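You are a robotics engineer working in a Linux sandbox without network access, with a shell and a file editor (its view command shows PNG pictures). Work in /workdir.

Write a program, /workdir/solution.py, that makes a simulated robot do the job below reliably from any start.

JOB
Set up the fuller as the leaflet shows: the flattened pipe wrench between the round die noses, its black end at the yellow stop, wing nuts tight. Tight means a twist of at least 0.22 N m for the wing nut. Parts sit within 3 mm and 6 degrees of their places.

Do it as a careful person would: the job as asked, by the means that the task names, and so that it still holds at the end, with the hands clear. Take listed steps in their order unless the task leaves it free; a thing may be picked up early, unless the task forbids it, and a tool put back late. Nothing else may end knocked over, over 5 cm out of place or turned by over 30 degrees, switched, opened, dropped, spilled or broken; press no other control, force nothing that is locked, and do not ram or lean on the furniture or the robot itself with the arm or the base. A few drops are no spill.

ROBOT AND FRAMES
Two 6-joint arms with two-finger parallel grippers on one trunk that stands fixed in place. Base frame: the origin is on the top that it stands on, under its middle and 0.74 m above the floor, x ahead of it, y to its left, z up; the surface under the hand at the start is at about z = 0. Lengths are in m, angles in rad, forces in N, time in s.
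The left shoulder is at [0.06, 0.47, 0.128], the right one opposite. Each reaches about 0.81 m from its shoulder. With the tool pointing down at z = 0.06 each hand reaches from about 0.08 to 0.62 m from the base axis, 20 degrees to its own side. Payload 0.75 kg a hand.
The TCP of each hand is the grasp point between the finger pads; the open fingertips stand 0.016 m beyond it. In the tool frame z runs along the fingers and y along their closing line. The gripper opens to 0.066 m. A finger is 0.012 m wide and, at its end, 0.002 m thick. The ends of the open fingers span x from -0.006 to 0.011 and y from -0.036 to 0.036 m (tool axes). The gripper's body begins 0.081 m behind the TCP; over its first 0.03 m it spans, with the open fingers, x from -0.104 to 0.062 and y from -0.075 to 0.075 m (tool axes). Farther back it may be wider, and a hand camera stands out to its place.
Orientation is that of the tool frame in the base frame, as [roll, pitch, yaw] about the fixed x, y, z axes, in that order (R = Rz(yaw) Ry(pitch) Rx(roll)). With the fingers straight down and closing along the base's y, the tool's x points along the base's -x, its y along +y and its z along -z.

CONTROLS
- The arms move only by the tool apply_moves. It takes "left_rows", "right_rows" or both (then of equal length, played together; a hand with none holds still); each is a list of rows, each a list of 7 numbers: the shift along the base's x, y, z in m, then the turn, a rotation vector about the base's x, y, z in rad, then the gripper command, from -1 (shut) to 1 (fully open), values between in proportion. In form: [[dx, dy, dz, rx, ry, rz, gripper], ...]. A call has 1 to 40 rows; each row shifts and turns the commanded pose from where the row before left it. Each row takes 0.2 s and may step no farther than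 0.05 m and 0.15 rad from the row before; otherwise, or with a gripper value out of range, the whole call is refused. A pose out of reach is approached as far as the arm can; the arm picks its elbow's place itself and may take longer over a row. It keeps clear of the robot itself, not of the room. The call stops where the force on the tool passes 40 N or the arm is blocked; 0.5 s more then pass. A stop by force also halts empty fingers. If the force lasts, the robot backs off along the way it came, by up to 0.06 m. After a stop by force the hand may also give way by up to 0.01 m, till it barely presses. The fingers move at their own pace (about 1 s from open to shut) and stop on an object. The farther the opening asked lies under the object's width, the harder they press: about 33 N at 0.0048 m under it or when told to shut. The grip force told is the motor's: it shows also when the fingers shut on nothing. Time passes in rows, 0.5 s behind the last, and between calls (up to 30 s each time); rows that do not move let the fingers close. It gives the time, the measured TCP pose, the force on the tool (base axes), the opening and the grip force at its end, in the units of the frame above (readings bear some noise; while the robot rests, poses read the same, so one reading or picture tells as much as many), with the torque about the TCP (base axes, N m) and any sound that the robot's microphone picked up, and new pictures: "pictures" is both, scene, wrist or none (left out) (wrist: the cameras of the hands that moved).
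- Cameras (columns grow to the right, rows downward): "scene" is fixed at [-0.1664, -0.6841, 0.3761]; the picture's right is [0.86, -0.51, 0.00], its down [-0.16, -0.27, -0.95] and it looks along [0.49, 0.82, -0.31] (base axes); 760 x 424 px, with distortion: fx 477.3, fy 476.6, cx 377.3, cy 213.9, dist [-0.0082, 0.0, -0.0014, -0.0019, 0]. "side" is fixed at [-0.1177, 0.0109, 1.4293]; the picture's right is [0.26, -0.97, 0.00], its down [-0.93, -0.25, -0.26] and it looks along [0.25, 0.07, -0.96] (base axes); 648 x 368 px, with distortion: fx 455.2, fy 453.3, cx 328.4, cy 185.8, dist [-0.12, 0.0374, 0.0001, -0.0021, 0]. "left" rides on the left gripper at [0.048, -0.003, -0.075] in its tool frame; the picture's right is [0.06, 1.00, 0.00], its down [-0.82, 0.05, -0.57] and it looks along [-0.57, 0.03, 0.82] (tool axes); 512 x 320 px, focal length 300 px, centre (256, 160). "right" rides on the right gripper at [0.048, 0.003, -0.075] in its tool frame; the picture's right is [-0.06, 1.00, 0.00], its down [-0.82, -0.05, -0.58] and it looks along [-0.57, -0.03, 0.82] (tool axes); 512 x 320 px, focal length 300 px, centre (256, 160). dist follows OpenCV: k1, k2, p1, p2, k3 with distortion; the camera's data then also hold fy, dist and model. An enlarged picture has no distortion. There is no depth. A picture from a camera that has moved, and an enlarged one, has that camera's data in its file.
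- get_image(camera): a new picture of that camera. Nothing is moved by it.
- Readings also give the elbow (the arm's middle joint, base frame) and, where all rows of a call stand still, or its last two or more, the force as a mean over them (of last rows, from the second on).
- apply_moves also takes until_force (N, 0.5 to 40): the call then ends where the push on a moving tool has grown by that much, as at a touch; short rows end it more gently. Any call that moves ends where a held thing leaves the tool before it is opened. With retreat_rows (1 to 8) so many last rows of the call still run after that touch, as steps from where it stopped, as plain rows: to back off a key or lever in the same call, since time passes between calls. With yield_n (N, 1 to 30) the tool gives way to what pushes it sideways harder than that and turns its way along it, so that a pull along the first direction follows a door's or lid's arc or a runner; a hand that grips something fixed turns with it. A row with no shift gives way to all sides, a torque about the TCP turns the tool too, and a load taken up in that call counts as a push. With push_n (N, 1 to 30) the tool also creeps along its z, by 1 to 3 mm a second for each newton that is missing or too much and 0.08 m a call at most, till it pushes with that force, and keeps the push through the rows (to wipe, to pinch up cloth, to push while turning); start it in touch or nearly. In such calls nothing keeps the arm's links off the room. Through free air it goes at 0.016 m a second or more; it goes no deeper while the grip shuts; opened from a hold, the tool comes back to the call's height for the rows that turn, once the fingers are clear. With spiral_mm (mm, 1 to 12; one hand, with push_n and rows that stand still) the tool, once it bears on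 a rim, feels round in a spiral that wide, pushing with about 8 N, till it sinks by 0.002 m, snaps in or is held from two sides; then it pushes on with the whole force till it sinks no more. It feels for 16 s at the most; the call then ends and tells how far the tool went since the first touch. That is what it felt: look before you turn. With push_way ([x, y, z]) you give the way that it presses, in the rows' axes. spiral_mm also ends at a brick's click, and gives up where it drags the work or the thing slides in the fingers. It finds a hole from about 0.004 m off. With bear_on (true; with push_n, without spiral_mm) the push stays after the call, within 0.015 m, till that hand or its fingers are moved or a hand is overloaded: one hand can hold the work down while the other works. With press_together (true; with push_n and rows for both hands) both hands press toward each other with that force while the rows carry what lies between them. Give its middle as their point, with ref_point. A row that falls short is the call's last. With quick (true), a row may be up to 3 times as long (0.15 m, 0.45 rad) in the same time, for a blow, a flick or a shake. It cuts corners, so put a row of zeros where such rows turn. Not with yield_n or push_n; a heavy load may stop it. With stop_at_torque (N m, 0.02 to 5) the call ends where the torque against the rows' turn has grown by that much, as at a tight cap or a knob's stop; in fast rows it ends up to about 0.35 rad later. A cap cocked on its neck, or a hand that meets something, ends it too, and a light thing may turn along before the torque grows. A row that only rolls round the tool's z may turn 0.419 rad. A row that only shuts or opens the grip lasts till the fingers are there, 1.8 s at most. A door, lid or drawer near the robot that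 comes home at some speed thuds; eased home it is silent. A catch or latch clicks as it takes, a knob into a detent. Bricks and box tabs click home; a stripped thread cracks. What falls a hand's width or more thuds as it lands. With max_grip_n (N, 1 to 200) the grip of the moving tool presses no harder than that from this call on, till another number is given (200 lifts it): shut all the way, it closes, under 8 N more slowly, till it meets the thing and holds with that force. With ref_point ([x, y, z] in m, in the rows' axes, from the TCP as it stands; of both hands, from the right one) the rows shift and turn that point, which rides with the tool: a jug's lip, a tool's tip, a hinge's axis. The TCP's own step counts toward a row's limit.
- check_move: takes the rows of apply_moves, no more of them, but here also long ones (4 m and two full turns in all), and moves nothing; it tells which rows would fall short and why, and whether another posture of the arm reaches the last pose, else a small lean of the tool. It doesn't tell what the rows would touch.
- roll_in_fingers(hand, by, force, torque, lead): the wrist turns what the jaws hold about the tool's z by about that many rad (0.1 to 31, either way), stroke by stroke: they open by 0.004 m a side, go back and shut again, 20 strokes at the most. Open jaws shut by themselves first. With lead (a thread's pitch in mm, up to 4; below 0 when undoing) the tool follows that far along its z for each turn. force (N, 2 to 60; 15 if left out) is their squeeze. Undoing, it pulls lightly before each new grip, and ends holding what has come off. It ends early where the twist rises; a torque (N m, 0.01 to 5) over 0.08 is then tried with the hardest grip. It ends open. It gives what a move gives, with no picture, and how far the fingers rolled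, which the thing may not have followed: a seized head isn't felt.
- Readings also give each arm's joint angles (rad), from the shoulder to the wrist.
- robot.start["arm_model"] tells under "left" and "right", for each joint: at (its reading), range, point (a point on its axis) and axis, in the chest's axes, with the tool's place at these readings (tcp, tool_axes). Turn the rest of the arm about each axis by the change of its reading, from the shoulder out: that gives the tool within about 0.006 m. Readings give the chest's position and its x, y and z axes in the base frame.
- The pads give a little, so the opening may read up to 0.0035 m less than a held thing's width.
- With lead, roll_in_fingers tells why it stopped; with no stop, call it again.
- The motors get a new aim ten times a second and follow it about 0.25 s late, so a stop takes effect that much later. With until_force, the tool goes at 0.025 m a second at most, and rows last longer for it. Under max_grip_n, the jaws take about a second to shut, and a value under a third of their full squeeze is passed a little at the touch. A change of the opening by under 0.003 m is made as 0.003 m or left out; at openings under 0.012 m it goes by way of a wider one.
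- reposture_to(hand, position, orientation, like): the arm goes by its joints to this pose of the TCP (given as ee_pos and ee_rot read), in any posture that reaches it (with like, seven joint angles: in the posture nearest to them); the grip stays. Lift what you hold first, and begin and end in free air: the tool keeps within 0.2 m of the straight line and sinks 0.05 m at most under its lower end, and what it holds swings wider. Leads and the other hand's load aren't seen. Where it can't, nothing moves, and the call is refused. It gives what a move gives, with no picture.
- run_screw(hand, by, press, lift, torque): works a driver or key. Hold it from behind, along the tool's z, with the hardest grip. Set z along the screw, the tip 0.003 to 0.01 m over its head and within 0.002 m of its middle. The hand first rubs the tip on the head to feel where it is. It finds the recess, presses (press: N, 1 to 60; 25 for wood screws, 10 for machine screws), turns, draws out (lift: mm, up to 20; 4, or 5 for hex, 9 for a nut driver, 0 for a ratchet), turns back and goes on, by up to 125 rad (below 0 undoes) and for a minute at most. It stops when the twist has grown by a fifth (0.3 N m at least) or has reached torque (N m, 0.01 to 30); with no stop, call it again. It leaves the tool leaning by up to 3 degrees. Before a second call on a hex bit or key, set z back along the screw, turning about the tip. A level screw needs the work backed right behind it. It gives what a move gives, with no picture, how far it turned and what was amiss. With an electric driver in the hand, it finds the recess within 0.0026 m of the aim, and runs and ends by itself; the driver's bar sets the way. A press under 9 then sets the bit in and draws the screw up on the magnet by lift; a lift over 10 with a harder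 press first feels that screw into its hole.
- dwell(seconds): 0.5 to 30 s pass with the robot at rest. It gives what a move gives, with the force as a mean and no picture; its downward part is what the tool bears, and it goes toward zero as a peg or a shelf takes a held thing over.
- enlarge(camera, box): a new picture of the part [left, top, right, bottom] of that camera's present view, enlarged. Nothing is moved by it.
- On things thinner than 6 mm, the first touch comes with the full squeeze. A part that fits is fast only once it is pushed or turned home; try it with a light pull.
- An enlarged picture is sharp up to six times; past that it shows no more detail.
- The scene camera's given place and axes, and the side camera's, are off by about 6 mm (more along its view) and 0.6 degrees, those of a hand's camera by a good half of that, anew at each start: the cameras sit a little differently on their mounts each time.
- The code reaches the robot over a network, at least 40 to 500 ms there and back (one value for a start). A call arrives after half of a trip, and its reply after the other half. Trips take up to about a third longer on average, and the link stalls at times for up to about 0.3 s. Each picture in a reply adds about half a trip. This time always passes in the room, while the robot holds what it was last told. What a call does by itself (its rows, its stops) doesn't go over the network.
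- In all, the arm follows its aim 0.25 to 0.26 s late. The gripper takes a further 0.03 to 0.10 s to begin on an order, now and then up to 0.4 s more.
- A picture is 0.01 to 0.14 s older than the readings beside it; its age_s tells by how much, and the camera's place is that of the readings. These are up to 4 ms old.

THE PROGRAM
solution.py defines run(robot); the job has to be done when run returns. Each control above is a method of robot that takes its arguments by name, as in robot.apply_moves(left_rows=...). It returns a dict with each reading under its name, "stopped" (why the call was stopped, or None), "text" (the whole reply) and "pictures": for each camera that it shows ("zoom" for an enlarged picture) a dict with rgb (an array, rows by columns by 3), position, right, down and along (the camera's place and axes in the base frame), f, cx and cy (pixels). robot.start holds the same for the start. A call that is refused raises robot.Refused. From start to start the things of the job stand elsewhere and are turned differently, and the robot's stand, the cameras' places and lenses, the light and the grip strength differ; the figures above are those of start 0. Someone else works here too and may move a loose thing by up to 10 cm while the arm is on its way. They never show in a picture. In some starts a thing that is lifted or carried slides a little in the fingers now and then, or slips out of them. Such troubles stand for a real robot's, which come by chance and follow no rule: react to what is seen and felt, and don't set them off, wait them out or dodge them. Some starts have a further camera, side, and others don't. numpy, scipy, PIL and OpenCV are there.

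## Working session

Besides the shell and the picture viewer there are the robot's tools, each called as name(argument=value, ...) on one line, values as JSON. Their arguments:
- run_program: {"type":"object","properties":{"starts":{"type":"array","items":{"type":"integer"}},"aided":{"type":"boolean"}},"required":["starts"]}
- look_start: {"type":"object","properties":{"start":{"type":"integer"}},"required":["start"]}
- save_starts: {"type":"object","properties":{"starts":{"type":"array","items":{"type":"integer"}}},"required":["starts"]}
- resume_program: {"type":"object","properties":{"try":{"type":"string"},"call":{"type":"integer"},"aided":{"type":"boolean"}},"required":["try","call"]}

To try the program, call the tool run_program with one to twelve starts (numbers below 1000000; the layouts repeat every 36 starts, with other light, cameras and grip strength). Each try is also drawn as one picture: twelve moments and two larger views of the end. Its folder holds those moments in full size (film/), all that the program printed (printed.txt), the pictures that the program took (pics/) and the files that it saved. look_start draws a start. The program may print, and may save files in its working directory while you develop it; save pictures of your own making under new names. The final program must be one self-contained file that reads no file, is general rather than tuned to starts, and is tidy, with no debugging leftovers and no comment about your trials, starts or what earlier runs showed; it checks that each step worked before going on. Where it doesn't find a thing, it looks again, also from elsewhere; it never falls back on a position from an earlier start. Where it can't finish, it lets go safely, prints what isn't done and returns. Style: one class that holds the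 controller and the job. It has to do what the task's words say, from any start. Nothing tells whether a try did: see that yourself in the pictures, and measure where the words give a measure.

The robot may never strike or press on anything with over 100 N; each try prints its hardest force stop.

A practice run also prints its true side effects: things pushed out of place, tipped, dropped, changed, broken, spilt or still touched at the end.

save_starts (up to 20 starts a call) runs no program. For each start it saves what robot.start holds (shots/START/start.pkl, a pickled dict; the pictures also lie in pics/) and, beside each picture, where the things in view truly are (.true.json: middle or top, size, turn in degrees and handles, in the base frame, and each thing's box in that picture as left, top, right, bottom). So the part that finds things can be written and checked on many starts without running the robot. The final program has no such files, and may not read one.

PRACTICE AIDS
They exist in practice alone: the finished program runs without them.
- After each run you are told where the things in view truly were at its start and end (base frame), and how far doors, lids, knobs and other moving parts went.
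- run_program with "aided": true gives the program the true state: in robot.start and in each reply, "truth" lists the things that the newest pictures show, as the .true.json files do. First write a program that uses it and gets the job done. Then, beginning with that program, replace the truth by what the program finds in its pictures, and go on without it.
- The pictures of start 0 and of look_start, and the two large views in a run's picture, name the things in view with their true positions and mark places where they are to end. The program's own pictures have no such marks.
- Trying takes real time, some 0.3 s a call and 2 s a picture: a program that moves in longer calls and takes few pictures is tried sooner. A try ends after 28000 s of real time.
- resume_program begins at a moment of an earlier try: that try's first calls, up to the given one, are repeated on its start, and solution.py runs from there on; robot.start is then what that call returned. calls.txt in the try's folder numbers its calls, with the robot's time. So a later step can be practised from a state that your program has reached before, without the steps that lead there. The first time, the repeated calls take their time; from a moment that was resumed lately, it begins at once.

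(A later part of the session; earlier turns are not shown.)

```bash
cd /workdir && cat src/j_handle.py
```

```text
    # ------------------------------------------------------------ taking and placing

    def pick(self, part, leg):
        hand, grasp, grip = leg.hand, leg.grasp, leg.start.grip
        part.frame = planned = leg.start.frame
        self.travel(hand, self.nearest_joints(hand, backed(planned @ grip, 0.07), 0.6))
        for distance, reach, least in ((0.03, 40, FAINT), (0, 24, 0.22), (0, 15, 0.17)):
            if not self.sight(part, self.look(hand), reach, least):
                part.last, part.frame = part.frame, None
                raise Setback("it is not where it was")
            if length(gap(planned, part.frame) * (1, 1, 0, 0, 0, 0.08)) > 0.025:
                raise Setback("it has moved")
            if distance == 0 and hand.opening != leg.start.opening:
                self.set_opening(hand, leg.start.opening)
            self.trim(hand, backed(part.frame @ grip, distance), 3 * MM if distance else 1.5 * MM)
        miss = gap(np.eye(4), inverse(part.frame @ grip) @ self.tool(hand) @ pose(PAD)) - np.r_[PAD, 0, 0, 0]
        self.set_opening(hand, 0)
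        self.trace("grip", part.name, miss * 1e3, self.width(hand) * 1e3, grasp.width * 1e3)  # dev
        if abs(self.width(hand) - grasp.width + 1.5 * MM) > 4 * MM:
            self.set_opening(hand, leg.start.opening)
            raise Setback("the fingers did not close on it")
        hand.grasp = inverse(grasp.frame @ nudged(pose(PAD), miss * (1, 0, 1, 0, 1, 0)) @ pose(-PAD))
        hand.held, hand.pinch, hand.roll_play, part.frame = part, self.width(hand), 0.7 + abs(leg.start.lean) / 2, None
        self.line(hand, raised(self.tool(hand), 0.028 + (part.kind.entry if part.floor > 0.01 else 0)), 0.007)

    def load(self, hand):
        """The pose of the part that a hand holds."""
        frame = self.tool(hand) @ hand.grasp
        if self.width(hand) < min(hand.pinch - 5 * MM, 0.012):
            hand.held.last, hand.held = frame, None
            raise Setback("it slipped out of the fingers")
        return frame

    def measure(self, hand):
        """See how the part sits in the fingers, and how the hand stands to the base."""
        view, model = self.look(hand), hand.held.model
        expected, tool, others = self.load(hand), self.tool(hand), self.others()
        freedoms = np.c_[np.r_[tool[:3, :3], np.zeros((3, 3))], twists(tool[:3, :3].T, carry(tool, PAD), expected[:3, 3])]
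        firm, loose = (np.linalg.inv(freedoms @ np.diag(np.r_[shift, 0.4 * MM, shift, hand.roll_play * DEG, angle, 0.7 * DEG] ** 2) @ freedoms.T)
                       for shift, angle in ((0.7 * MM, 0.7 * DEG), (4 * MM, 10 * DEG)))
        pivoted = [tool @ pose(PAD) @ spun(Y * angle * DEG) @ pose(-PAD) @ hand.grasp for angle in (6, -6, 13, -13, 22, -22)]
        found = refit(view, model, expected, firm, loose, others, pivoted)
        self.snap(view, "held %s %s" % (hand.held.name, found.note), model, found.frame, others, found.support, gap(inverse(tool) @ expected, inverse(tool) @ found.frame))  # dev
        if found.support > 0.25:
            hand.grasp = inverse(tool) @ found.frame
        self.reanchor(view, [(model, self.load(hand))])

    def reanchor(self, view, extra=()):
        others = self.others(self.base) + list(extra)
        before = self.tool(view.hand)  # dev
        anchored = self.anchor(view, others)
        self.snap(view, "base %s" % anchored, self.base.model, self.base.frame, others, getattr(view, "support", 0), gap(before, self.tool(view.hand)))  # dev
        return anchored

    def steer(self, hand, frame, tolerance):
        """Bring the held part to a pose."""
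        self.trim(hand, frame @ inverse(hand.grasp), tolerance, hand.grasp[:3, 3])

    def lower(self, hand, place, entry):
        """Let the held part down into a place, feeling round where it bears on a rim. Tells whether it got to the bottom."""
        stuck = 0
        while stuck < 3:
            miss = gap(place, self.load(hand))
            inside = miss[2] < entry - 3 * MM
            step = np.r_[miss[:2] * inside, max(miss[2] - (0.014 if inside else 0.009), -0.005 if entry else -0.003)]
            self.line(hand, nudged(place, step) @ inverse(hand.grasp), 0.004, touching=True)
            height = gap(place, self.load(hand))[2]
            self.trace("lower", gap(place, self.load(hand)) * 1e3, np.array(self.now[hand.name + "_ft_force"]))  # dev
            if height < (2 * MM if self.bears(hand) else 3 * MM):
                return True
            if height > miss[2] - 2 * MM or self.bears(hand) and height > step[2] + 4 * MM:
                if height < 7 * MM and entry > 0.01 or not entry:
                    return False
                stuck += 1
                self.send(hand, rows_through(hand.arm, [hand.joints] * 6, 0), push_n=6, spiral_mm=5, push_way=[0, 0, -1])
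                hand.slack = np.zeros(6)
                self.trace("spiral", gap(place, self.load(hand)) * 1e3)  # dev
                if gap(place, self.load(hand))[2] > height - 2 * MM:
                    return False
        return False

    def let_go(self, hand, opening):
        part = hand.held
        part.frame, hand.held = self.load(hand), None
        self.set_opening(hand, opening)
        self.line(hand, backed(self.tool(hand), 0.045))
        self.set_opening(hand, OPEN)

    def set_down(self, hand, hold):
        """Stand the held part on the table."""
        part = hand.held
        self.travel(hand, self.nearest_joints(hand, raised(hold.frame, 0.02) @ inverse(hand.grasp), 0.603))
        self.measure(hand)
        self.steer(hand, raised(hold.frame, 0.005), 3 * MM)
        self.lower(hand, hold.frame, 0)
        self.let_go(hand, hold.opening)
        part.floor = 0.0

    def hover(self, hand, seat, step, tolerance):
        """Look, and bring the held part to where this step (in the base's axes) takes it from its seat."""
        self.measure(hand)
        self.trace("hover", gap(self.base.frame @ seat, self.load(hand)) * 1e3)  # dev
        if clearance(self.base.frame @ seat @ inverse(hand.grasp), hand.pinch, self.obstacles()) < -2 * MM:
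            raise Setback("it has shifted in the fingers")
        self.steer(hand, self.base.frame @ nudged(seat, step), tolerance)

    def feed(self, hand, seat):
        """Put the held part down into its pocket or over its studs."""
        entry = hand.held.kind.entry
        for attempt in range(4):
            for height in (0.01, 0.004):
                self.hover(hand, seat, Z * (entry + height), 1.2 * MM)
            if self.lower(hand, self.base.frame @ seat, entry):
                return
            self.trace("RETRY")  # dev
            self.line(hand, raised(self.tool(hand), entry + 0.016 - gap(self.base.frame @ seat, self.load(hand))[2]), 0.006)
        raise Setback("it does not go in")

    def lay(self, hand, seat):
        """Lay the wrench into the rest: short of the stop and nose first, then down and up against the stop."""
        for short, height, dip, tolerance in ((4, 23, 0, 2), (3.3, 11.5, 2.5, 1.2), (1.3, 4.5, 1, 0.8)):
            self.hover(hand, seat, np.array([-short * MM, 0, height * MM, 0, dip * DEG, 0]), tolerance * MM)
        self.line(hand, self.base.frame @ nudged(seat, np.array([1.5, 0, -2.5]) * MM) @ inverse(hand.grasp), 0.003, touching=True)

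    def insert(self, hand, hold, goal):
        """Put the held part in its place on the base, and see that it sits there."""
        part, seat = hand.held, inverse(self.base.frame) @ hold.frame
        self.travel(hand, self.nearest_joints(hand, raised(hold.frame, part.kind.entry + 0.02) @ inverse(hand.grasp), 0.603))
        (self.lay if part.name == "wrench" else self.feed)(hand, seat)
        self.trace("seated", gap(self.base.frame @ seat, self.load(hand)) * 1e3)  # dev
        self.let_go(hand, hold.opening)
        part.goal, part.seat, part.frame, part.leeway = goal, seat, self.base.frame @ seat, 3
        self.inspect(part, self.look(hand))

    def inspect(self, part, view):
        """See that a part sits at its seat, if need be from a second side. Where it does not, it counts as loose again."""
        for hand, joints in itertools.chain([(None, None)], itertools.islice(self.vantages(carry(part.frame, part.model.middle), 0.2), 2)):
            if hand:
                view = self.look_from(hand, joints)
            self.reanchor(view)
            others = self.others(part)
            play = ([2 * MM] * 2, 0.5 * MM, [0.5 * DEG] * 2, 2 * DEG) if part.name == "wrench" else ([0.4 * MM] * 2, 2 * MM, [1 * DEG] * 3)
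            found = refit(view, part.model, part.frame, spread_of(*play), spread_of([3 * MM] * 3, [5 * DEG] * 3), others, [raised(part.frame, 5 * MM)])
            offset = abs(carry(found.frame, part.model.corners) - carry(part.frame, part.model.corners)).max()
            self.snap(view, "SITS %s %s off %.1f" % (part.name, found.note, offset * 1e3), part.model, found.frame, others, found.support, gap(part.frame, found.frame))  # dev
            if found.support > FAINT and offset < (3 * MM if part.name == "wrench" else 2.3 * MM):
                return
        part.last, part.goal, part.seat, part.leeway, part.tight = part.frame, None, None, 1, False
        part.frame, part.floor = found.frame if found.support > FAINT else None, lowest(part.model, found.frame)
        raise Setback("it does not sit in its place")

    # ------------------------------------------------------------ the wing nuts

    def watch_nut(self, hand, nut):
        """See how high a nut is on its stud and where its wings point."""
        view = self.look(hand)
        self.reanchor(view)
        prior, others = spread_of([0.3 * MM] * 2, 2 * MM, [0.5 * DEG] * 2, 30 * DEG), self.others(nut)
        found = max((fit(view, nut.model, nut.frame @ spun(Z * angle * DEG), nut.frame, prior, (8, 5, 3, 2, 2), others)
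                     for angle in (0, 15, 30, 45, 60, -15, -30)), key=lambda one: one.support)
        self.snap(view, "nut %.1f" % (found.frame[2, 3] * 1e3), nut.model, found.frame, others, found.support, gap(nut.frame, found.frame))  # dev
        if found.support < 0.22:
            raise Setback("the nut does not show on its stud")
        nut.seat = pose((*nut.goal[:2, 3], found.frame[2, 3]), heading(inverse(self.base.frame) @ found.frame)[:3, :3])
        nut.frame = self.base.frame @ nut.seat

    def swing(self, hand, nut, angle, sink=0.0, **options):
        """Turn the hand about a nut's stud, clockwise from above, and go down by sink. Tells whether it got all the way."""
        start = heading(pose(nut.frame[:3, 3], self.tool(hand)[:3, :3] @ NUT_GRIP[:3, :3].T))
        shares = np.linspace(0, 1, int(abs(angle) / 0.3) + 2)[1:]
        frames = [raised(start, -sink * min(4 * share, 1)) @ spun(-Z * angle * share) @ NUT_GRIP for share in shares]
        return self.glide(hand, [self.nearest_joints(hand, frame) for frame in frames], 0.04, **options)

    def first_grip(self, hand, nut):
        """The one of the two grips on a nut's hub that leaves the wrist the most room to turn it."""
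        grips = [nut.frame @ alike @ NUT_GRIP for alike in nut.kind.alike]
        return min(grips, key=lambda grip: abs(self.wound(hand, self.joints_for(hand, grip)) + 1.3))

    def wound(self, hand, joints=None):
        """How far the wrist is rolled, clockwise from above."""
        return -hand.side * (hand.joints if joints is None else joints)[5]

    def twist(self, hand):
        return self.now[hand.name + "_moment"][2]

    def tighten(self, nut):
        """Run a nut down its stud by half turns, and tighten it."""
        hand = min(self.hands, key=lambda one: self.strain(one, self.first_grip(one, nut)))
        self.make_room(hand)
        self.travel(hand, self.nearest_joints(hand, backed(self.first_grip(hand, nut), 0.035)))
        frictions, heights = [], []
        while len(heights) < 5 or len(heights) < 20 and heights[-1] < heights[-5] - PITCH / 2:
            self.watch_nut(hand, nut)
            heights.append(nut.seat[2, 3] - NUT_SEAT)
            grip = self.first_grip(hand, nut)
            if abs(self.joints_for(hand, grip)[5] - hand.joints[5]) > 1:
                self.glide(hand, [np.r_[hand.joints[:5], self.joints_for(hand, grip)[5]]], 0.04)
            self.trim(hand, grip, 2 * MM)
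            self.set_opening(hand, 0)
            before = self.wound(hand)
            free = self.swing(hand, nut, min(2.95 - before, np.pi), 6 * MM if heights[-1] > 7.5 * MM else PITCH / 2,
                              touching=True, stop_at_torque=TIGHTENING, quick=bool(2.2 * MM < heights[-1] < 7.5 * MM))
            if free:
                frictions.append(self.twist(hand))
            else:
                nut.tight = self.snug(hand, np.median(frictions or [0.3]))
            turned = self.wound(hand) - before
            self.trace("stroke", len(heights), turned, free, self.twist(hand), self.width(hand) * 1e3, gap(grip, self.tool(hand))[:3] * 1e3)  # dev
            nut.seat = raised(nut.seat, -PITCH * turned / (2 * np.pi)) @ spun(-Z * turned)
            nut.frame = self.base.frame @ nut.seat
            self.set_opening(hand, OPEN)
            if not free:
                break
            self.swing(hand, nut, self.wound(hand, self.joints_for(hand, self.first_grip(hand, nut))) - self.wound(hand), quick=True)
        self.line(hand, backed(self.tool(hand), 0.035))
        self.watch_nut(hand, nut)
        nut.tight = nut.tight and nut.seat[2, 3] < NUT_SEAT + 2 * MM
        if not nut.tight:
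            raise Setback("the nut is not tight")

    def snug(self, hand, friction):
        """Turn on in small steps until the wrist bears the full twist, then ease off. Tells whether it did."""
        for step in range(12):
            self.trace("snug", self.twist(hand), friction, hand.joints[5])  # dev
            if self.twist(hand) > friction + TIGHTENING or self.wound(hand) > hand.arm.limits[5, 1]:
                break
            self.send(hand, [[0, 0, 0, *(0.04 * self.reading(hand)[:3, 2]).tolist(), -1]])
        tight = self.twist(hand) > friction + TIGHTENING
        self.send(hand, [[0, 0, 0, *(-0.12 * self.reading(hand)[:3, 2]).tolist(), -1]])
        return tight

    # ------------------------------------------------------------ the job

    def shift(self, parts, goals, direct):
        """Take one of the parts one leg nearer to one of the goals."""
        options = sorted(((leg, part) for part in parts for goal in goals for leg in self.plan(part, goal, direct)), key=lambda option: option[0].cost)
        leg, part = next((option for option in options[:40] if self.possible(option[0])), (None, None))
        if leg is None:
            raise Setback("no hand can take it")
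        self.trace("LEG", part.name, leg.hand.name, leg.cost, leg.goal is not None, leg.grasp.width * 1e3, np.degrees(np.arccos(-(leg.end.frame @ leg.grasp.frame)[2, 2].clip(-1, 1))))  # dev
        self.mishaps[leg.hand.name, leg.grasp.width, part.kind.paint] += 1
        self.pick(part, leg)
        self.measure(leg.hand)
        if leg.goal is None:
            self.set_down(leg.hand, leg.end)
        else:
            self.insert(leg.hand, leg.end, leg.goal)
        self.mishaps.clear()

    def in_the_way(self, kind, goal):
        """The loose parts of other kinds that stand where a part is to go."""
        into = inverse(self.base.frame @ goal)
        return [part for part in self.parts if part.kind is not kind and part.goal is None and part.frame is not None
                and distance_to(kind.model.solids, carry(into @ part.frame, part.model.skin)).min() < 0.01]

    def recover(self):
        """After a setback, put down whatever is held and bring the open hands up."""
        for hand in self.hands:
            with suppress(Setback):
                if hand.held:
                    self.load(hand)
                    self.put_aside(hand)
            if not hand.held and hand.opening < 0.01:
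                self.set_opening(hand, self.width(hand) + 0.02)
            if not hand.held and self.tool(hand)[2, 3] < 0.14:
                self.line(hand, backed(self.tool(hand), 0.045))
            if not hand.held and hand.opening < OPEN:
                self.set_opening(hand, OPEN)

    def put_aside(self, hand):
        """Stand the held part on the nearest free spot that the hand can reach as it holds it."""
        kind, obstacles = hand.held.kind, self.obstacles()
        grasp = Record(frame=inverse(hand.grasp), width=hand.pinch)
        for lying in kind.stances:
            spots = itertools.islice(self.free_spots(kind, lying, [(hand, 0.48)], obstacles), 30)
            hold = min((self.hold(hand, kind, grasp, spot, 0.025, obstacles) for spot in spots), key=lambda one: one.cost)
            if hold.cost < np.inf:
                return self.set_down(hand, hold)

    def advance(self, name):
        """Do the next thing that the parts of one kind need. Tells whether they are done."""
        kind, parts = self.kinds[name], [part for part in self.parts if part.name == name]
        goals = [goal for goal in kind.goals if not any(part.goal is goal for part in parts)]
        slack = [part for part in parts if name == "wing nut" and part.goal is not None and not part.tight]
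        loose = [part for part in parts if part.goal is None]
        found = [part for part in loose if part.frame is not None]
        blockers = [part for goal in goals for part in self.in_the_way(kind, goal)]
        self.checkpoint(name)  # dev
        if slack:
            self.tighten(slack[0])
        elif len(found) < len(loose):
            self.search(next(part for part in loose if part.frame is None))
        elif blockers:
            self.shift(blockers[:1], blockers[0].kind.goals[:1], False)
        elif loose:
            self.shift(found, goals, True)
        return not slack and not loose

    def install(self, name):
        """Bring the parts of one kind to their places. Gives what went wrong last if that does not work out."""
        trouble = "it takes too many moves"
        for attempt in range(8 + 6 * len(self.kinds[name].goals)):
            try:
                if self.advance(name):
                    return None
            except Setback as setback:
                trouble = str(setback)
                self.trace("SETBACK", setback)  # dev
                self.recover()
        return trouble

    def work(self):
        self.survey(self.parts, False)
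        names = list(self.kinds)
        for index, name in enumerate(names):
            trouble = self.install(name) if self.base.frame is not None else "the base is nowhere to be seen"
            if trouble:
                print(f"Not done: {', '.join(names[index:])} ({name}: {trouble}).")
                break
        for hand in self.hands:
            with suppress(Setback):
                self.park(hand)
```

```bash
cd /workdir && cat src/g_find.py src/h_move.py
```

```text
    # ------------------------------------------------------------ finding things

    def known(self, *but):
        return [thing for thing in self.things if thing.frame is not None and not any(thing is one for one in but)]

    def others(self, *but):
        """Model and pose of everything that is known to stand about."""
        return [(thing.model, thing.frame) for thing in self.known(*but)]

    def rate(self, view, model, frame, others, floor=0.0, reaches=(5, 3, 2, 2)):
        """A model fitted near a pose, standing on a floor, and how convincing that is."""
        prior = spread_of([8 * MM] * 2, 2 * MM, [1 * DEG] * 2, 8 * DEG)
        found = fit(view, model, frame, raised(frame, floor - lowest(model, frame)), prior, reaches, others)
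        painted, found.shown = coverage(view, model, found.frame, others)
        found.score = found.support * np.sqrt(painted)
        found.painted = painted  # dev
        return found

    def sight(self, part, view, reach, least):
        """Fit a part anew near where it is believed to be. Tells whether it is there."""
        others = self.others(part)
        starts = [part.frame] + [frame for _, frame in slide(view, part.model, part.frame, reach, others, 2)]
        fits = [self.rate(view, part.model, start, others, part.floor, (reach / 3, reach / 4, 5, 3, 2, 2)) for start in starts]
        found = max(fits, key=lambda one: one.score)
        self.snap(view, "sight %s p%.2f" % (part.name, found.painted), part.model, found.frame, others, found.score, gap(part.frame, found.frame))  # dev
        if found.score > least:
            part.frame = found.frame
        return found.score > least

    def spot(self, kind, views, others, stances, wanted=1):
        """Poses at which things of a kind show in the views, best first, each with its score."""
        leads, finds, tried = [], [], []
        for view in views:
            for middle, area in patches(view, kind.paint, others):
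                place = on_level(view, middle[None], kind.key[2])[0]
                distance = length(place - view.frame[:3, 3])
                share = area * (distance / view.focal) ** 2 / kind.area
                if 0.15 < share < 2.2 and distance < 0.7 and -0.17 < place[0] < 0.6 and abs(place[1]) < 0.65:
                    leads.append((min(share, 0.9) / distance, view, middle, place, np.sqrt(area)))
        for _, view, middle, place, size in sorted(leads, key=lambda lead: -lead[0]):
            if sum(length(place - other) < 0.025 for other in tried) >= 3 or len(tried) >= 12 * wanted:
                continue
            if any(score > CONVINCING and length(place[:2] - carry(frame, kind.key)[:2]) < 0.02 + np.sqrt(kind.area) / 2 for score, frame in finds):
                continue
            tried.append(place)
            guesses = []
            for lying in stances:
                period = 2 * np.pi / (kind.turns if lying[2, 2] > 0.9 else min(kind.turns, 2) if kind.turns > 2 else 1)
                for yaw in np.arange(0, period - 1e-6, 15 * DEG):
                    frame = spun(Z * yaw) @ lying
                    key = carry(frame, kind.key)
                    frame = nudged(frame, on_level(view, middle[None], key[2])[0] - key)
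                    guesses += slide(view, kind.model, frame, max(10, 0.55 * size), others)
            guesses.sort(key=lambda guess: -guess[0])
            fits = [self.rate(view, kind.model, fit(view, kind.model, frame, frame, spread_of([0.02] * 2, 2 * MM, [1 * DEG] * 2, 15 * DEG),
                                                    (12, 8, 5) if size > 25 else (5,), others).frame, others) for _, frame in guesses[:4]]
            if fits:
                finds.append(self.confirm(kind.model, max(fits, key=lambda found: found.score * found.shown ** 0.25).frame, views, others))
        finds.sort(key=lambda find: -find[0])
        return [find for index, find in enumerate(finds)
                if all(length(carry(find[1], kind.key) - carry(better[1], kind.key)) > 0.02 for better in finds[:index])]

    def confirm(self, model, frame, views, others):
        """The score of a pose over all views that show it, and that pose as the best of them sees it."""
        fits = []
        for view in views:
            distance = length(frame[:3, 3] - view.frame[:3, 3])
            if distance < 0.7 and coverage(view, model, frame, others)[1] > 0.35:
                found = self.rate(view, model, frame, others)
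                fits.append((found.shown ** 2 * (0.4 / max(distance, 0.2)) ** 2, found))
        if not fits:
            return 0.0, frame
        score = sum(weight * found.score for weight, found in fits) / (sum(weight for weight, _ in fits) + 0.15)
        return score, max(fits, key=lambda one: one[0] * one[1].score ** 2)[1].frame

    def find_base(self, views):
        """Find the base in the views and calibrate both arms on it."""
        kind = kind_of(self.base.model, BLUE)
        finds = [(score, frame, view) for view in views for score, frame in self.spot(kind, [view], [], kind.stances)[:1]]
        for _, frame, first in sorted(finds, key=lambda find: -find[0])[:3]:
            self.base.frame = heading(raised(frame, -frame[2, 3]))
            self.errors[:] = 0
            for reach in (45, 15):
                self.doubt, anchored = np.diag(ALL_ERRORS ** 2), set()
                for view in sorted(views, key=lambda view: view is not first):
                    self.forget(view.hand, 9)
                    view.frame = self.tool(view.hand, view.joints) @ view.hand.mount
                    if coverage(view, self.base.model, self.base.frame)[1] > 0.25 and self.anchor(view, (), reach, CONVINCING if reach > 15 else FAINT):
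                        anchored.add(view.hand.name)
            for view in views:
                self.forget(view.hand, 9)
                view.frame = self.tool(view.hand, view.joints) @ view.hand.mount
            if len(anchored) == 2:
                return True
        self.base.frame = None
        return False

    def find_parts(self, views, any_stance):
        """Look in the views for whatever is not known to be anywhere."""
        if self.leaflet.frame is None:
            self.leaflet.frame = find_leaflet(views)
        if self.rack.frame is None:
            full = kind_of(rack_shape([(self.kinds[name].model, slot) for name, slot in RACK_SLOTS.items()]), WOOD)
            for score, frame in self.spot(full, views, self.others(), full.stances)[:1]:
                self.trace("rack", score)  # dev
                if score > FAINT:
                    self.rack.frame = frame
                    for part in self.parts:
                        if part.name in RACK_SLOTS:
                            part.frame, part.floor = frame @ RACK_SLOTS[part.name], RACK_SLOTS[part.name][2, 3]
        for name in ("guide", "wrench", "stock rest", "wing nut", "sleeve", "short die", "long die"):
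            kind, missing = self.kinds[name], [part for part in self.parts if part.name == name and part.frame is None]
            if missing and (name not in RACK_SLOTS or self.rack.frame is not None):
                finds = self.spot(kind, views, self.others(), kind.stances if any_stance else kind.stances[:1], len(missing))
                self.trace(name, [(round(float(score), 2), (frame[:3, 3] * 1e3).round().tolist(), round(float(frame[2, 2]), 1)) for score, frame in finds[:3]])  # dev
                for part, (score, frame) in zip(missing, finds):
                    if score > FAINT:
                        part.frame, part.floor = frame, 0.0

    def outlook(self, hand, place, roll):
        """The posture that has the tool over a place, with the camera looking down and out at this roll of the wrist."""
        joints = self.joints_for(hand, pose(place, DOWN))
        joints[5] = roll
        return self.nearest_joints(hand, self.tool(hand, joints) @ spun(Y * 8 * DEG))

    def look_round(self, hand, place):
        """Views all round from over a place. The first of them also calibrate the hand's camera."""
        shots = []
        self.make_room(hand)
        for roll in np.arange(-150, 151, 60) * DEG * (1 if hand.joints[5] < 0 else -1):
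            if shots:
                self.glide(hand, [self.outlook(hand, place, roll)], 0.04)
            else:
                self.travel(hand, self.outlook(hand, place, roll))
            shots.append((self.picture(hand), hand.joints))
        if hand.table is None:
            pictures = [picture for picture, _ in shots]
            hand.mount, hand.table = fit_mount(pictures, hand.mount, OPEN), table_colour(pictures)
        return [self.view(hand, picture, joints, OPEN) for picture, joints in shots]

    def survey(self, wanted, any_stance):
        """Look over the bench with both hands, from one place after another, until the wanted parts are found."""
        for x, y, z in OUTLOOKS:
            views = []
            for hand in self.hands:
                with suppress(Setback):
                    views += self.look_round(hand, (x, y * hand.side, z))
            if self.base.frame is not None or self.find_base(views):
                self.find_parts(views, any_stance)
                if all(part.frame is not None for part in wanted):
                    return True
            any_stance = True
        return False

    def vantages(self, place, distance):
        """Hands and postures that have a place in view from a distance: the easiest first, and each from another side."""
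        obstacles, options, eyes = self.obstacles(), [], []
        for hand, yaw, tilt in itertools.product(self.hands, np.arange(0, 360, 30), (0, 20, -20, 40)):
            axes = turn(Z * yaw * DEG) @ DOWN @ turn(Y * tilt * DEG)
            frame = pose(place - axes @ carry(hand.mount, distance * (Z - 0.15 * Y)), axes)
            options.append((self.strain(hand, frame) + ((tilt - 10) / 20) ** 2, hand, frame))
        for cost, hand, frame in sorted(options, key=lambda option: option[0]):
            eye = (frame @ hand.mount)[:3, 3]
            if cost < np.inf and all(length(eye - other) > distance / 3 for other in eyes) and clearance(frame, OPEN, obstacles) > 0.03:
                eyes.append(eye)
                yield hand, self.joints_for(hand, frame)

    def look_from(self, hand, joints):
        self.make_room(hand)
        self.travel(hand, joints)
        return self.look(hand)

    def search(self, part):
        """Look for a lost part round where it was last, from several sides, and then all over the bench."""
        views = []
        for hand, joints in itertools.islice(self.vantages(part.last[:3, 3] * (1, 1, 0), 0.3), 4) if part.last is not None else ():
            with suppress(Setback):
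                views.append(self.look_from(hand, joints))
                part.frame = part.last
                if not self.sight(part, views[-1], 10, CONVINCING):
                    part.frame = None
                if part.frame is None and len(views) > 1:
                    self.find_parts(views, True)
                if part.frame is not None:
                    return
        if not self.survey([part], True):
            raise Setback("it is nowhere to be seen")

    # ------------------------------------------------------------ moving

    def note(self, reply):
        self.now = reply
        for hand in self.hands:
            joints = backward(hand.arm, self.reading(hand))
            self.forget(hand, length((joints - hand.joints) * (1, 1, 1, 1, 1, 0.3)) / 0.3)
            hand.joints = joints

    def width(self, hand):
        return self.now[hand.name + "_width"]

    def bears(self, hand):
        """Whether something pushes the hand up harder than its joints' friction could."""
        return self.now[hand.name + "_ft_force"][2] > BEARING

    def aim(self, hand):
        """The joint angles that the arm is being told to hold."""
        return hand.joints + sag(hand.joints) + hand.slack

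    def send(self, hand, rows, **options):
        self.note(self.robot.apply_moves(**{hand.name + "_rows": rows}, **options))
        if self.now["stopped"]:
            self.trace("stopped", self.now["stopped"])  # dev
        return not self.now["stopped"]

    def glide(self, hand, stations, pace=0.035, touching=False, **options):
        """Move through joint stations, leading each joint by its friction. Tells whether the move ran to its end."""
        aims, lean = [self.aim(hand)], np.clip(hand.slack, -STICTION, STICTION)
        angle = 0.33 if options.get("quick") else min(4 * pace, 0.12)
        stations = in_steps(hand.arm, [hand.joints] + list(stations), pace, angle)
        for last, joints in zip(stations, stations[1:]):
            lean = np.clip(lean + 6 * (joints - last), -STICTION, STICTION)
            aims.append(joints + sag(joints) + lean)
        rows = rows_through(hand.arm, in_steps(hand.arm, aims, 0.047, max(angle + 0.02, 0.14)), hand.opening)
        finished = all(self.send(hand, rows[first:first + 40], **options) for first in range(0, len(rows), 40))
        self.glide_log(hand, stations, aims, touching)  # dev
        hand.slack = aims[-1] - hand.joints - sag(hand.joints) if finished else np.zeros(6)
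        if not touching:
            hand.slack = np.clip(hand.slack, -STICTION, STICTION)
        return finished

    def line(self, hand, target, pace=0.012, **options):
        """Move the tool straight to a pose, or as near to it as the arm reaches."""
        start = self.tool(hand)
        step = gap(start, target)
        shares = np.linspace(0, 1, int(max(length(step[:3]) / pace, length(step[3:]) / 0.1)) + 2)[1:]
        return self.glide(hand, [self.nearest_joints(hand, nudged(start, share * step)) for share in shares], 1.2 * pace, **options)

    def nearest_joints(self, hand, frame, reach=0.604):
        """The joint angles for a pose, or for one close to it that is within the arm's reach and limits."""
        joints = self.joints_for(hand, frame)
        wrist = carry(forward(hand.arm, joints)[0], hand.arm.wrist)
        if length(wrist - hand.arm.points[1]) > reach:
            joints = self.joints_for(hand, drawn_in(hand.arm, frame, reach - 0.003))
        return np.clip(joints, *hand.arm.limits.T)

    def trim(self, hand, target, tolerance=1 * MM, point=PAD):
        """Move to a pose and correct by the readings until a point of the tool is within the tolerance."""
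        for attempt in range(4):
            miss = gap(self.tool(hand) @ pose(point), target @ pose(point))
            if self.bears(hand) and miss[2] < 0:
                target = raised(target, 0.5 * MM - miss[2])
            elif length(miss * (1, 1, 0.5, 0.06, 0.06, 0.06)) < tolerance:
                break
            if not self.line(hand, target):
                raise Setback("the hand met something")

    def set_opening(self, hand, opening):
        hand.opening = opening
        self.send(hand, rows_through(hand.arm, [hand.joints] * 2, opening))

    def picture(self, hand):
        self.send(hand, rows_through(hand.arm, [hand.joints] * 2, hand.opening), pictures="wrist")
        return self.now["pictures"][hand.name]

    def look(self, hand):
        return self.view(hand, self.picture(hand), hand.joints, self.width(hand))

    # ------------------------------------------------------------ keeping clear

    def obstacles(self, *but):
        """Points on all that stands about, each with the number of times that a gap to it counts."""
        return np.vstack([np.insert(carry(thing.frame, thing.model.skin), 3, thing.leeway, axis=1) for thing in self.known(*but)])

    def lifted(self, hand, joints, height, reach):
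        """The posture that has the hand and its load above a height, with the wrist within a reach of the shoulder."""
        frame = self.tool(hand, joints)
        bottom = min(carry(frame, PAD)[2], lowest(hand.held.model, frame @ hand.grasp) if hand.held else np.inf)
        return self.nearest_joints(hand, raised(frame, max(height - bottom, 0)), reach)

    def routes(self, hand, end):
        """Ways through joint space to a posture, best first."""
        obstacles, start = self.obstacles(), hand.joints
        load = hand.held and (hand.held.model, hand.grasp)
        far = length(self.tool(hand, end)[:2, 3] - self.tool(hand)[:2, 3]) > 0.06
        options = []
        for height, reach in itertools.product((0.085, 0.125, 0.16, 0.21, 0.29) if far else (0, 0.085, 0.125, 0.16), (0.6, 0.52, 0.42)):
            corners = [self.lifted(hand, joints, height, limit) for joints, limit in ((start, 0.6), (start, reach), (end, reach), (end, 0.6))]
            stations = in_steps(hand.arm, [start] + corners + [end], 0.03, 0.35)
            frames = [self.tool(hand, joints) for joints in stations]
            spans = np.array([length(gap(*pair) * (1, 1, 1, 0.08, 0.08, 0.08)) for pair in zip(frames, frames[1:])])
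            wanted = np.minimum(0.03, 0.004 + 0.4 * np.minimum(spans.cumsum(), spans.sum() - spans.cumsum()))
            lack = sum(max(least - clearance(frame, self.width(hand), obstacles, load), 0) for least, frame in zip(wanted, frames[1:-1]))
            if lack == 0:
                yield corners + [end]
            else:
                options.append((spans.sum() + 40 * lack, corners + [end]))
        self.trace("tight route", min(cost for cost, _ in options) if options else None)  # dev
        yield from (corners for _, corners in sorted(options, key=lambda option: option[0])[:3])

    def allowed(self, hand, stations):
        """Whether the robot's own controller would follow these joint stations."""
        rows = rows_through(hand.arm, in_steps(hand.arm, [self.aim(hand)] + [joints + sag(joints) for joints in stations], 0.12, 0.6), hand.opening)
        reply = self.robot.check_move(**{hand.name + "_rows": rows[:40]})["text"]
        if "every row is in reach" not in reply:  # dev
            self.trace("refused", reply[:300])  # dev
        return "every row is in reach" in reply

    def travel(self, hand, end):
        """Go to a posture through free air."""
        for corners in itertools.islice(self.routes(hand, end), 6):
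            if self.allowed(hand, corners):
                stations = [hand.joints]
                for corner in corners:
                    stations += [corner, corner] if length(corner - stations[-1]) > 0.01 else []
                if not self.glide(hand, stations[1:-1] + [end]):
                    raise Setback("the way was blocked")
                return
        raise Setback("no way there")

    def make_room(self, hand):
        for other in self.hands:
            if other is not hand and other.side * self.tool(other)[1, 3] < 0.43:
                self.park(other)

    def park(self, hand):
        joints = self.joints_for(hand, pose((0.25, 0.5 * hand.side, 0.24), DOWN))
        self.travel(hand, np.r_[joints[:5], np.clip(hand.joints[5], -1.5, 1.5)])
```

```bash
cd /workdir && cat src/i_plan.py src/d_arm.py src/b_models.py src/z_run.py
```

```text
    # ------------------------------------------------------------ choosing hands, grasps and places to pass things on

    def strain(self, hand, frame):
        """How awkward a pose is for an arm; endless where it is out of reach."""
        if length(carry(frame, hand.arm.wrist) - hand.arm.points[1]) > 0.63:
            return np.inf
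        joints = self.joints_for(hand, frame)
        spare = np.minimum(joints - hand.arm.limits[:, 0], hand.arm.limits[:, 1] - joints)
        inward = length(backed(frame, 0.05)[:3, 3] - hand.arm.points[1] * (1, 1, 0.27))
        if (spare < (0.012, 0.05, 0.05, 0.05, 0.05, 0.05)).any() or joints[2] < 0.42 or inward < 0.155:
            return np.inf
        near_limits = (np.maximum(1 - spare / (0.05, 0.3, 0.25, 0.4, 0.3, 0.4), 0) ** 2).sum() + (max(0.205 - inward, 0) / 0.015) ** 2
        return (max(0.9 - joints[2], 0) / 0.35) ** 2 + near_limits + 0.02 * joints[5] ** 2

    def hold(self, hand, kind, grasp, frame, rise, obstacles, leans=(0,)):
        """The best way for a hand to have a grasp on a part at a pose: its cost, the pose among the alike ones, the opening.
        A hand that leans sideways tips the part into its grasp as the fingers close."""
        options = []
        for alike, lean in itertools.product(kind.alike, leans):
            grip = grasp.frame @ pose(PAD) @ spun(X * lean * DEG) @ pose(-PAD)
            tool = raised(frame @ alike @ grip, abs(np.sin(lean * DEG)) * grasp.width / 2)
            tilt = np.arccos(np.clip(-tool[2, 2], -1, 1))
            if tilt < 82 * DEG:
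                cost = 0.5 * (tilt / (30 * DEG)) ** 2 + abs(lean) / 4 + self.strain(hand, tool) / 2
                options.append((cost + (self.strain(hand, raised(tool, rise)) / 2 if cost < np.inf else 0), frame @ alike, tool, lean))
        best, wary = Record(cost=np.inf), 3 * self.mishaps[hand.name, grasp.width, kind.paint]
        for cost, place, tool, lean in sorted(options, key=lambda option: option[0]):
            for extra in (0.03, 0.018, 0.01):
                least = cost + wary + 15 * (0.03 - extra)
                if least < best.cost:
                    opening = min(grasp.width + extra, OPEN)
                    room = clearance(tool, opening, obstacles, shut=grasp.width)
                    total = least + (max(0.012 - room, 0) / 0.006) ** 2
                    if room > 2.5 * MM and total < best.cost:
                        best = Record(cost=total, frame=place, grip=inverse(place) @ tool, opening=opening, lean=lean)
        return best

    def holds(self, kind, frame, rise, obstacles, pairs, leans=(0,)):
        """For each pair of hand and grasp that can have a part at a pose, how it does so."""
        found = ((hand, grasp, self.hold(hand, kind, grasp, frame, rise, obstacles, leans)) for hand, grasp in pairs)
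        return [(hand, grasp, hold) for hand, grasp, hold in found if hold.cost < np.inf]

    def legs(self, kind, starts, spot, obstacles):
        """The ways to bring a part from one of the starting holds to a spot on the table, best first."""
        found = [Record(hand=hand, grasp=grasp, start=start, end=self.hold(hand, kind, grasp, spot, 0.025, obstacles), goal=None)
                 for hand, grasp, start in starts]
        for leg in found:
            leg.cost = leg.start.cost + leg.end.cost + leg.grasp.cost
        return sorted((leg for leg in found if leg.cost < np.inf), key=lambda leg: leg.cost)

    def free_spots(self, kind, lying, hands, obstacles):
        """Poses on the bare table for a part in this stance, the handiest for the hands first."""
        wrench = self.kinds["wrench"]
        nearest = cKDTree(np.vstack([obstacles[obstacles[:, 2] < 0.2, :2], carry(self.base.frame @ wrench.goals[0], wrench.model.skin)[:, :2]]))
        spots = []
        for yaw in np.arange(0, 2 * np.pi / (kind.turns if lying[2, 2] > 0.9 else 1) - 1e-6, 30 * DEG):
            frame = spun(Z * yaw) @ lying
            places = np.array(list(itertools.product(np.arange(0.08, 0.46, 0.025), np.arange(-0.4, 0.41, 0.025))))
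            points = carry(frame, kind.model.skin[::len(kind.model.skin) // 40 + 1])[:, :2]
            room = nearest.query(places[:, None] + points)[0].min(axis=1)
            costs = (np.maximum(0.06 - room, 0) / 0.025) ** 2
            for hand, comfortable in hands:
                ahead, inward = ((places - hand.arm.points[1, :2]) * (1, -hand.side)).T
                radius, behind = np.hypot(ahead, inward), inward * np.cos(WAIST_LIMIT) - ahead * np.sin(WAIST_LIMIT)
                costs += ((np.maximum([radius - comfortable, 0.3 - radius, behind + 0.53 - comfortable], 0) / 0.03) ** 2).sum(axis=0)
            spots += [(cost, nudged(frame, place)) for cost, place, free in zip(costs, places, room) if free > 0.022]
        chosen = []
        for _, frame in sorted(spots, key=lambda spot: spot[0]):
            if all(length(gap(frame, other) * (1, 1, 1, 0.1, 0.1, 0.1)) > 0.03 for other in chosen):
                chosen.append(frame)
                yield frame

    def plan(self, part, goal, direct):
        """The legs, best first, that take a part to its goal (if direct), or to a spot on the table from which it gets there."""
        kind, obstacles = part.kind, self.obstacles(part)
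        pairs = [(hand, grasp) for hand in self.hands for grasp in kind.grasps]
        starts = self.holds(kind, part.frame, 0.025, obstacles, pairs)
        if kind.turns < 3 and min((start.cost for _, _, start in starts), default=np.inf) > 4:
            starts += self.holds(kind, part.frame, 0.025, obstacles, pairs, (12, -12, 22, -22))
        ends = self.holds(kind, self.base.frame @ goal, kind.entry + 0.012, obstacles, pairs)
        for _, grasp, end in ends:
            end.cost = 2 * end.cost + grasp.fitting
        legs = [Record(hand=hand, grasp=grasp, start=start, end=end, cost=start.cost + end.cost + grasp.cost, goal=goal)
                for hand, grasp, start in starts for other, same, end in ends if direct and other is hand and same is grasp]
        for lying in kind.stances:
            if legs and (lying is not kind.stances[0] or lying[2, 2] < 0.9):
                break
            for giver, taker in itertools.product(self.hands, repeat=2):
                firsts = [start for start in starts if start[0] is giver]
                lasts = [end for end in ends if end[0] is taker]
                if firsts and lasts:
                    spots = self.free_spots(kind, lying, [(giver, 0.54), (taker, 0.51)], obstacles)
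                    legs += self.relays(kind, firsts, lasts, spots, obstacles, min((leg.cost for leg in legs), default=np.inf))
        return legs

    def relays(self, kind, firsts, lasts, spots, obstacles, best):
        """Legs from one of the first holds to a spot, from which one of the last holds goes on. Stops where none would beat the best."""
        least, legs = RELAY_COST + sum(min(hold.cost for _, _, hold in holds) for holds in (firsts, lasts)), []
        for index, spot in enumerate(itertools.islice(spots, 60)):
            if best < least + 0.15 * index:
                break
            onward = self.legs(kind, lasts, spot, obstacles)
            for leg in self.legs(kind, firsts, spot, obstacles)[:3] if onward else ():
                leg.cost += onward[0].cost + RELAY_COST
                legs.append(leg)
                best = min(best, leg.cost)
        return legs

    def possible(self, leg):
        """Whether the robot's own controller lets the hand get to both ends of a leg."""
        hand = leg.hand
        self.make_room(hand)
        for hold in (leg.start, leg.end):
            tool = hold.frame @ hold.grip
            joints = self.joints_for(hand, tool)
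            above = self.nearest_joints(hand, backed(raised(tool, 0.03), 0.05))
            if not self.allowed(hand, [self.lifted(hand, hand.joints, 0.2, 0.55), self.lifted(hand, joints, 0.2, 0.55), above, joints]):
                return False
        return True


# ---------------------------------------------------------------- an arm's geometry

JOINTS = [0, 1, 3, 4, 5, 6]
OPEN = 0.066
# Beyond these angles the controller holds that the arm would meet the robot's body, or the arm is too straight to steer.
WAIST_LIMIT, ELBOW_LIMITS = 1.338, (0.3, 2.82)
DOWN = np.diag([-1.0, 1.0, -1.0])


def angle_about(axis, start, end):
    return np.arctan2(axis @ skew(start) @ end, start @ end - (axis @ start) * (axis @ end))


def forward(arm, joints):
    """The tool's pose, and for each joint its axis and a point on it."""
    moved, axes, points = np.eye(4), [], []
    for axis, point, angle in zip(arm.axes, arm.points, joints):
        axes.append(moved[:3, :3] @ axis)
        points.append(carry(moved, point))
        rotation = turn(axis * angle)
        moved = moved @ pose(point - rotation @ point, rotation)
    return moved @ arm.tool, np.array(axes), np.array(points)


def arm_of(model, chest):
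    """The arm with all its joints at zero."""
    u, _, v = np.linalg.svd(np.transpose(model["tool_axes"]))
    arm = Record(axes=unit(np.array(model["axis"])[JOINTS]), points=np.array(model["point"])[JOINTS] + chest,
                 tool=pose(np.add(model["tcp"], chest), u @ v))
    tool, axes, points = forward(arm, -np.array(model["at"])[JOINTS])
    limits = np.array(model["range"])[JOINTS] + (0.1, -0.1)
    limits[0], limits[2] = (-WAIST_LIMIT, WAIST_LIMIT), ELBOW_LIMITS
    return Record(axes=axes, points=points, tool=tool, limits=limits, wrist=carry(inverse(tool), points[4]))


def backward(arm, tool):
    """The joint angles, elbow up, that bring the tool to a pose; out of reach the elbow comes out straight."""
    axes, (_, shoulder, elbow, _, wrist, _) = arm.axes, arm.points
    reach = carry(tool, arm.wrist) - shoulder
    waist = angle_about(axes[0], wrist - shoulder, reach)
    upper, lower = elbow - shoulder, wrist - elbow
    cosine = (reach @ reach - upper @ upper - lower @ lower) / (2 * length(upper) * length(lower))
    bend = np.arccos(np.clip(cosine, -1, 1)) - angle_about(axes[2], upper, lower)
    lift = angle_about(axes[1], upper + turn(axes[2] * bend) @ lower, turn(-axes[0] * waist) @ reach)
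    rest = turn(-axes[2] * bend) @ turn(-axes[1] * lift) @ turn(-axes[0] * waist) @ tool[:3, :3] @ arm.tool[:3, :3].T
    pointing = rest @ axes[5]
    twist = angle_about(axes[3], skew(axes[4]) @ axes[5], pointing)
    pitch = angle_about(axes[4], axes[5], turn(-axes[3] * twist) @ pointing)
    roll = angle_about(axes[5], axes[4], turn(-axes[4] * pitch) @ turn(-axes[3] * twist) @ rest @ axes[4])
    return np.array([waist, lift, bend, twist, pitch, roll])


def twists(axes, points, at):
    """The step of a frame at a point for a turn about each of the axes."""
    return np.r_[np.cross(axes, at - points).T, axes.T]


def sag(joints):
    """How far the joints' aims lie from where gravity lets them come to rest."""
    radius = 0.306 * np.sin(joints[1] + 0.197) + 0.3 * np.sin(joints[1] + joints[2])
    return np.array([0, -0.045 * radius, -0.007, 0, -0.003, 0])


def drawn_in(arm, frame, reach):
    """The frame, shifted level toward the shoulder until the wrist is within this distance of it."""
    offset = carry(frame, arm.wrist) - arm.points[1]
    excess = length(offset[:2]) - np.sqrt(max(reach ** 2 - offset[2] ** 2, 0.04))
    return nudged(frame, -unit(offset[:2]) * max(excess, 0))


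def in_steps(arm, corners, shift, angle):
    """Joint angles along straight lines through the corners, no farther apart than this shift and angle of the tool."""
    result = [corners[0]]
    for start, end in zip(corners, corners[1:]):
        frames = [forward(arm, joints)[0] for joints in np.linspace(start, end, 5)]
        steps = np.array([gap(*pair) for pair in zip(frames, frames[1:])])
        count = 4 * max(np.linalg.norm(steps[:, :3], axis=1).max() / shift, np.linalg.norm(steps[:, 3:], axis=1).max() / angle)
        result += list(np.linspace(start, end, int(count) + 2)[1:])
    return result


def rows_through(arm, stations, opening):
    frames = [forward(arm, joints)[0] for joints in stations]
    return [[*gap(*pair).tolist(), float(np.clip(2 * opening / OPEN - 1, -1, 1))] for pair in zip(frames, frames[1:])]


def clearance(frame, opening, obstacles, load=None, shut=None):
    """How clear of the table and the obstacles the hand is at a pose, with a load (model, pose in the tool frame),
    or with its fingers anywhere between shut and this opening."""
    local = carry(inverse(frame), obstacles[:, :3])
    near = (abs(local) < (0.17, 0.14, 0.3)).all(axis=1) & (local[:, 2] < (0.17 if load else 0.05))
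    local, leeway = local[near], obstacles[near, 3]
    nearest_half = np.clip(abs(local[:, 1]) - 5.3 * MM + 0.27 * local[:, 2], (shut or opening) / 2, opening / 2)
    mirrored = np.c_[local[:, 0], abs(local[:, 1]) - nearest_half, local[:, 2]]
    gaps = np.minimum(distance_to(HAND, local), distance_to(FINGER_SOLIDS, mirrored))
    corners = [piece.points for piece in HAND] + [finger_points(FINGER[0], side, opening) for side in BOTH]
    if load:
        gaps = np.minimum(gaps, distance_to(load[0].solids, carry(inverse(load[1]), local)))
        corners.append(carry(load[1], load[0].corners))
    return min((gaps * leeway).min(initial=1), 3 * carry(frame, np.vstack(corners))[:, 2].min())


# ---------------------------------------------------------------- the things, in mm, upright on z = 0

BLUE, YELLOW, GREEN, RED, BRASS, BLACK, STEEL, WOOD, PAPER = range(9)
BOTH = (1, -1)
STUD_Y, FRONT_POCKET_X = 75, -100
LEAFLET_PROFILE, LEAFLET_HALF_WIDTH = [(-96, 0), (37, 265), (96, 0)], 210


def base_shape():
    solids = [block((-34.4, 59.4), (-124.7, 124.7), (0, 12), BLUE), block((-127.2, -34.4), (-35, 35), (0, 12), BLUE),
              block((46.5, 55.3), (-21.7, 21.7), (12, 60.7), YELLOW)]
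    solids += collar(0, (7.6, 22.6), (15.7, 30.7), (12, 24.2), BLUE)
    solids += collar(FRONT_POCKET_X, (12.6, 16.6), (18.7, 22.7), (12, 24.2), BLUE)
    for side in BOTH:
        solids += [post(0, side * STUD_Y, [(6, 12), (6, 77.2)], STEEL, 16), post(0, side * STUD_Y, [(4.7, 77.2), (4.7, 92.3)], STEEL, 16)]
        solids += [post(x, side * 110, [(6.3, 12), (6.3, 16.2)], STEEL, 6) for x in (-20, 44.8)]
    return shape(solids, spacing=4)


def rack_shape(round_dies=()):
    """The rack with its two flat dies, and with those round ones that are given with their poses."""
    solids = [block((-54.7, 54.7), (-75, 75), (0, 16.8), WOOD)]
    solids += [solid(carry(frame, model.solids[0].points) / MM, BLACK) for model, frame in round_dies]
    solids += [block((-12, 12), (75 * side, 97 * side), (0, 3), BLACK) for side in BOTH]
    solids += [block((28, 42), (18, 62), (16.8, 68), STEEL), block((-42, -28), (-62, -18), (16.8, 38), STEEL)]
    return shape(solids, spacing=4)


def die_shape(height, nose_up):
    profile = [(7, 0), (-7, 0)] + [(7 * np.cos(a), height - 7 + 7 * np.sin(a)) for a in np.linspace(0, np.pi, 11)]
    return shape([solid([(x, 22 * side, z if nose_up else height - z) for x, z in profile for side in BOTH], BLACK)])


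def rest_shape():
    solids = [block((-12, 12), (-16, 16), (0, 14), GREEN), block((-6.8, 6.8), (-7.8, 7.8), (14, 26.3), GREEN),
              block((-7, 7), (-21, 21), (26.3, 34), GREEN)]
    ear = [(13.5, 34), (21, 34), (21, 46), (17, 46), (13.5, 41)]
    return shape(solids + [solid([(x, side * y, z) for x in (7, -7) for y, z in ear], GREEN) for side in BOTH])


def wrench_shape():
    """The black end points to -x and the loop to +y."""
    def stretch(sections, paint):
        return solid([(x, side * half, z) for x, half, zs in sections for side in BOTH for z in zs], paint)
    solids = [stretch([(-108.5, 15, (0, 4.5)), (-29, 15, (0, 4.5))], BLACK), stretch([(-29, 15, (0, 4.5)), (17, 11.7, (0, 14))], BLACK),
              block((17, 59), (-12, 12), (0, 14), RED), block((59, 100), (-13, 13), (0, 16), RED),
              block((100, 109), (-13, 13), (0, 16), STEEL), block((66, 74), (13, 35), (0, 16), RED),
              block((88, 96), (13, 35), (0, 16), RED), block((74, 88), (30, 35), (0, 16), RED)]
    return shape(solids, spacing=3)


def sleeve_shape():
    return shape([post(0, 0, [(11, 0), (11, 54)], STEEL)], [(0, 0, 54, 6.6, 1), (0, 0, 0, 6.6, -1)])


def guide_shape():
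    solids = collar(0, (7.6, 22.6), (17, 90), (0, 12), BLUE) + collar(0, (7.6, 22.6), (12.8, 27.8), (12, 26), BLUE)
    return shape(solids, [(0, side * STUD_Y, z, 6.6, facing) for side in BOTH for z, facing in ((12, 1), (0, -1))], spacing=3)


def nut_shape():
    wing = [(7.3, 1.8), (16, 5.9), (22, 14), (21.9, 20), (19, 24), (14, 24), (7.5, 12.3)]
    wings = [solid([(side * x, y, z) for x, z in wing for y in (2.2, -2.2)], BRASS) for side in BOTH]
    return shape([post(0, 0, [(10.2, 0), (10.2, 11.7)], BRASS)] + wings, [(0, 0, 11.7, 5.5, 1), (0, 0, 0, 5.5, -1)], spacing=1.5)


def leaflet_shape():
    return shape([solid([(x, side * LEAFLET_HALF_WIDTH, z) for x, z in LEAFLET_PROFILE for side in BOTH], PAPER)], spacing=9)


def robot_shape():
    """The feet of both arms, and the mast that leans back between them."""
    solids = [post(50, 470 * side, [(105, 0), (105, 22), (70, 80)], BLACK, 12) for side in BOTH]
    solids += [block((-150, 0), (415 * side, 525 * side), (0, 75), BLACK) for side in BOTH]
    mast = [(x + u, v, z) for x, z in ((0, 50), (-190, 500)) for u, v in circle(28, 8)]
    return shape(solids + [post(0, 0, [(50, 0), (50, 35), (38, 80)], BLACK, 12), solid(mast, BLACK)], spacing=9)


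# A finger in the tool frame, on the +y side of a shut gripper: its tapering body and the knuckle above it.
FINGER = [np.array([(8.6, 0, 16), (8.6, 2, 16), (-1.2, 0, 16), (-1.2, 2, 16),
                    (21.5, 6.3, -48), (21.5, 29.8, -48), (-24.6, 6.3, -48), (-24.6, 29.8, -48)]) * MM,
          np.array(list(itertools.product((4, 27.3), (5.5, 36), (-47, -56)))) * MM]
# The three straight edges that make its outline in the hand camera's picture.
FINGER_LINES = np.array([[(8.64, 1.9, 16), (17.9, 21.9, -30)], [(-1.19, -0.09, 16), (8.64, -0.09, 16)],
                         [(-17.97, 4.6, -30), (-1.19, -0.09, 16)]]) * MM

# The gripper's body, its camera and the wrist, in the tool frame.
HAND = [block((-104, 62), (-75, 75), (-125, -81), BLACK), block((25, 62), (-24, 24), (-81, -66), BLACK),
        block((-24, 24), (-58, 58), (-81, -56), BLACK), block((-55, 55), (-50, 50), (-255, -125), BLACK)]
FINGER_SOLIDS = [solid(points / MM, BLACK) for points in FINGER]
PAD = np.array([3.7, 0, 12]) * MM


def run(robot):
    Fitter(robot).work()
```

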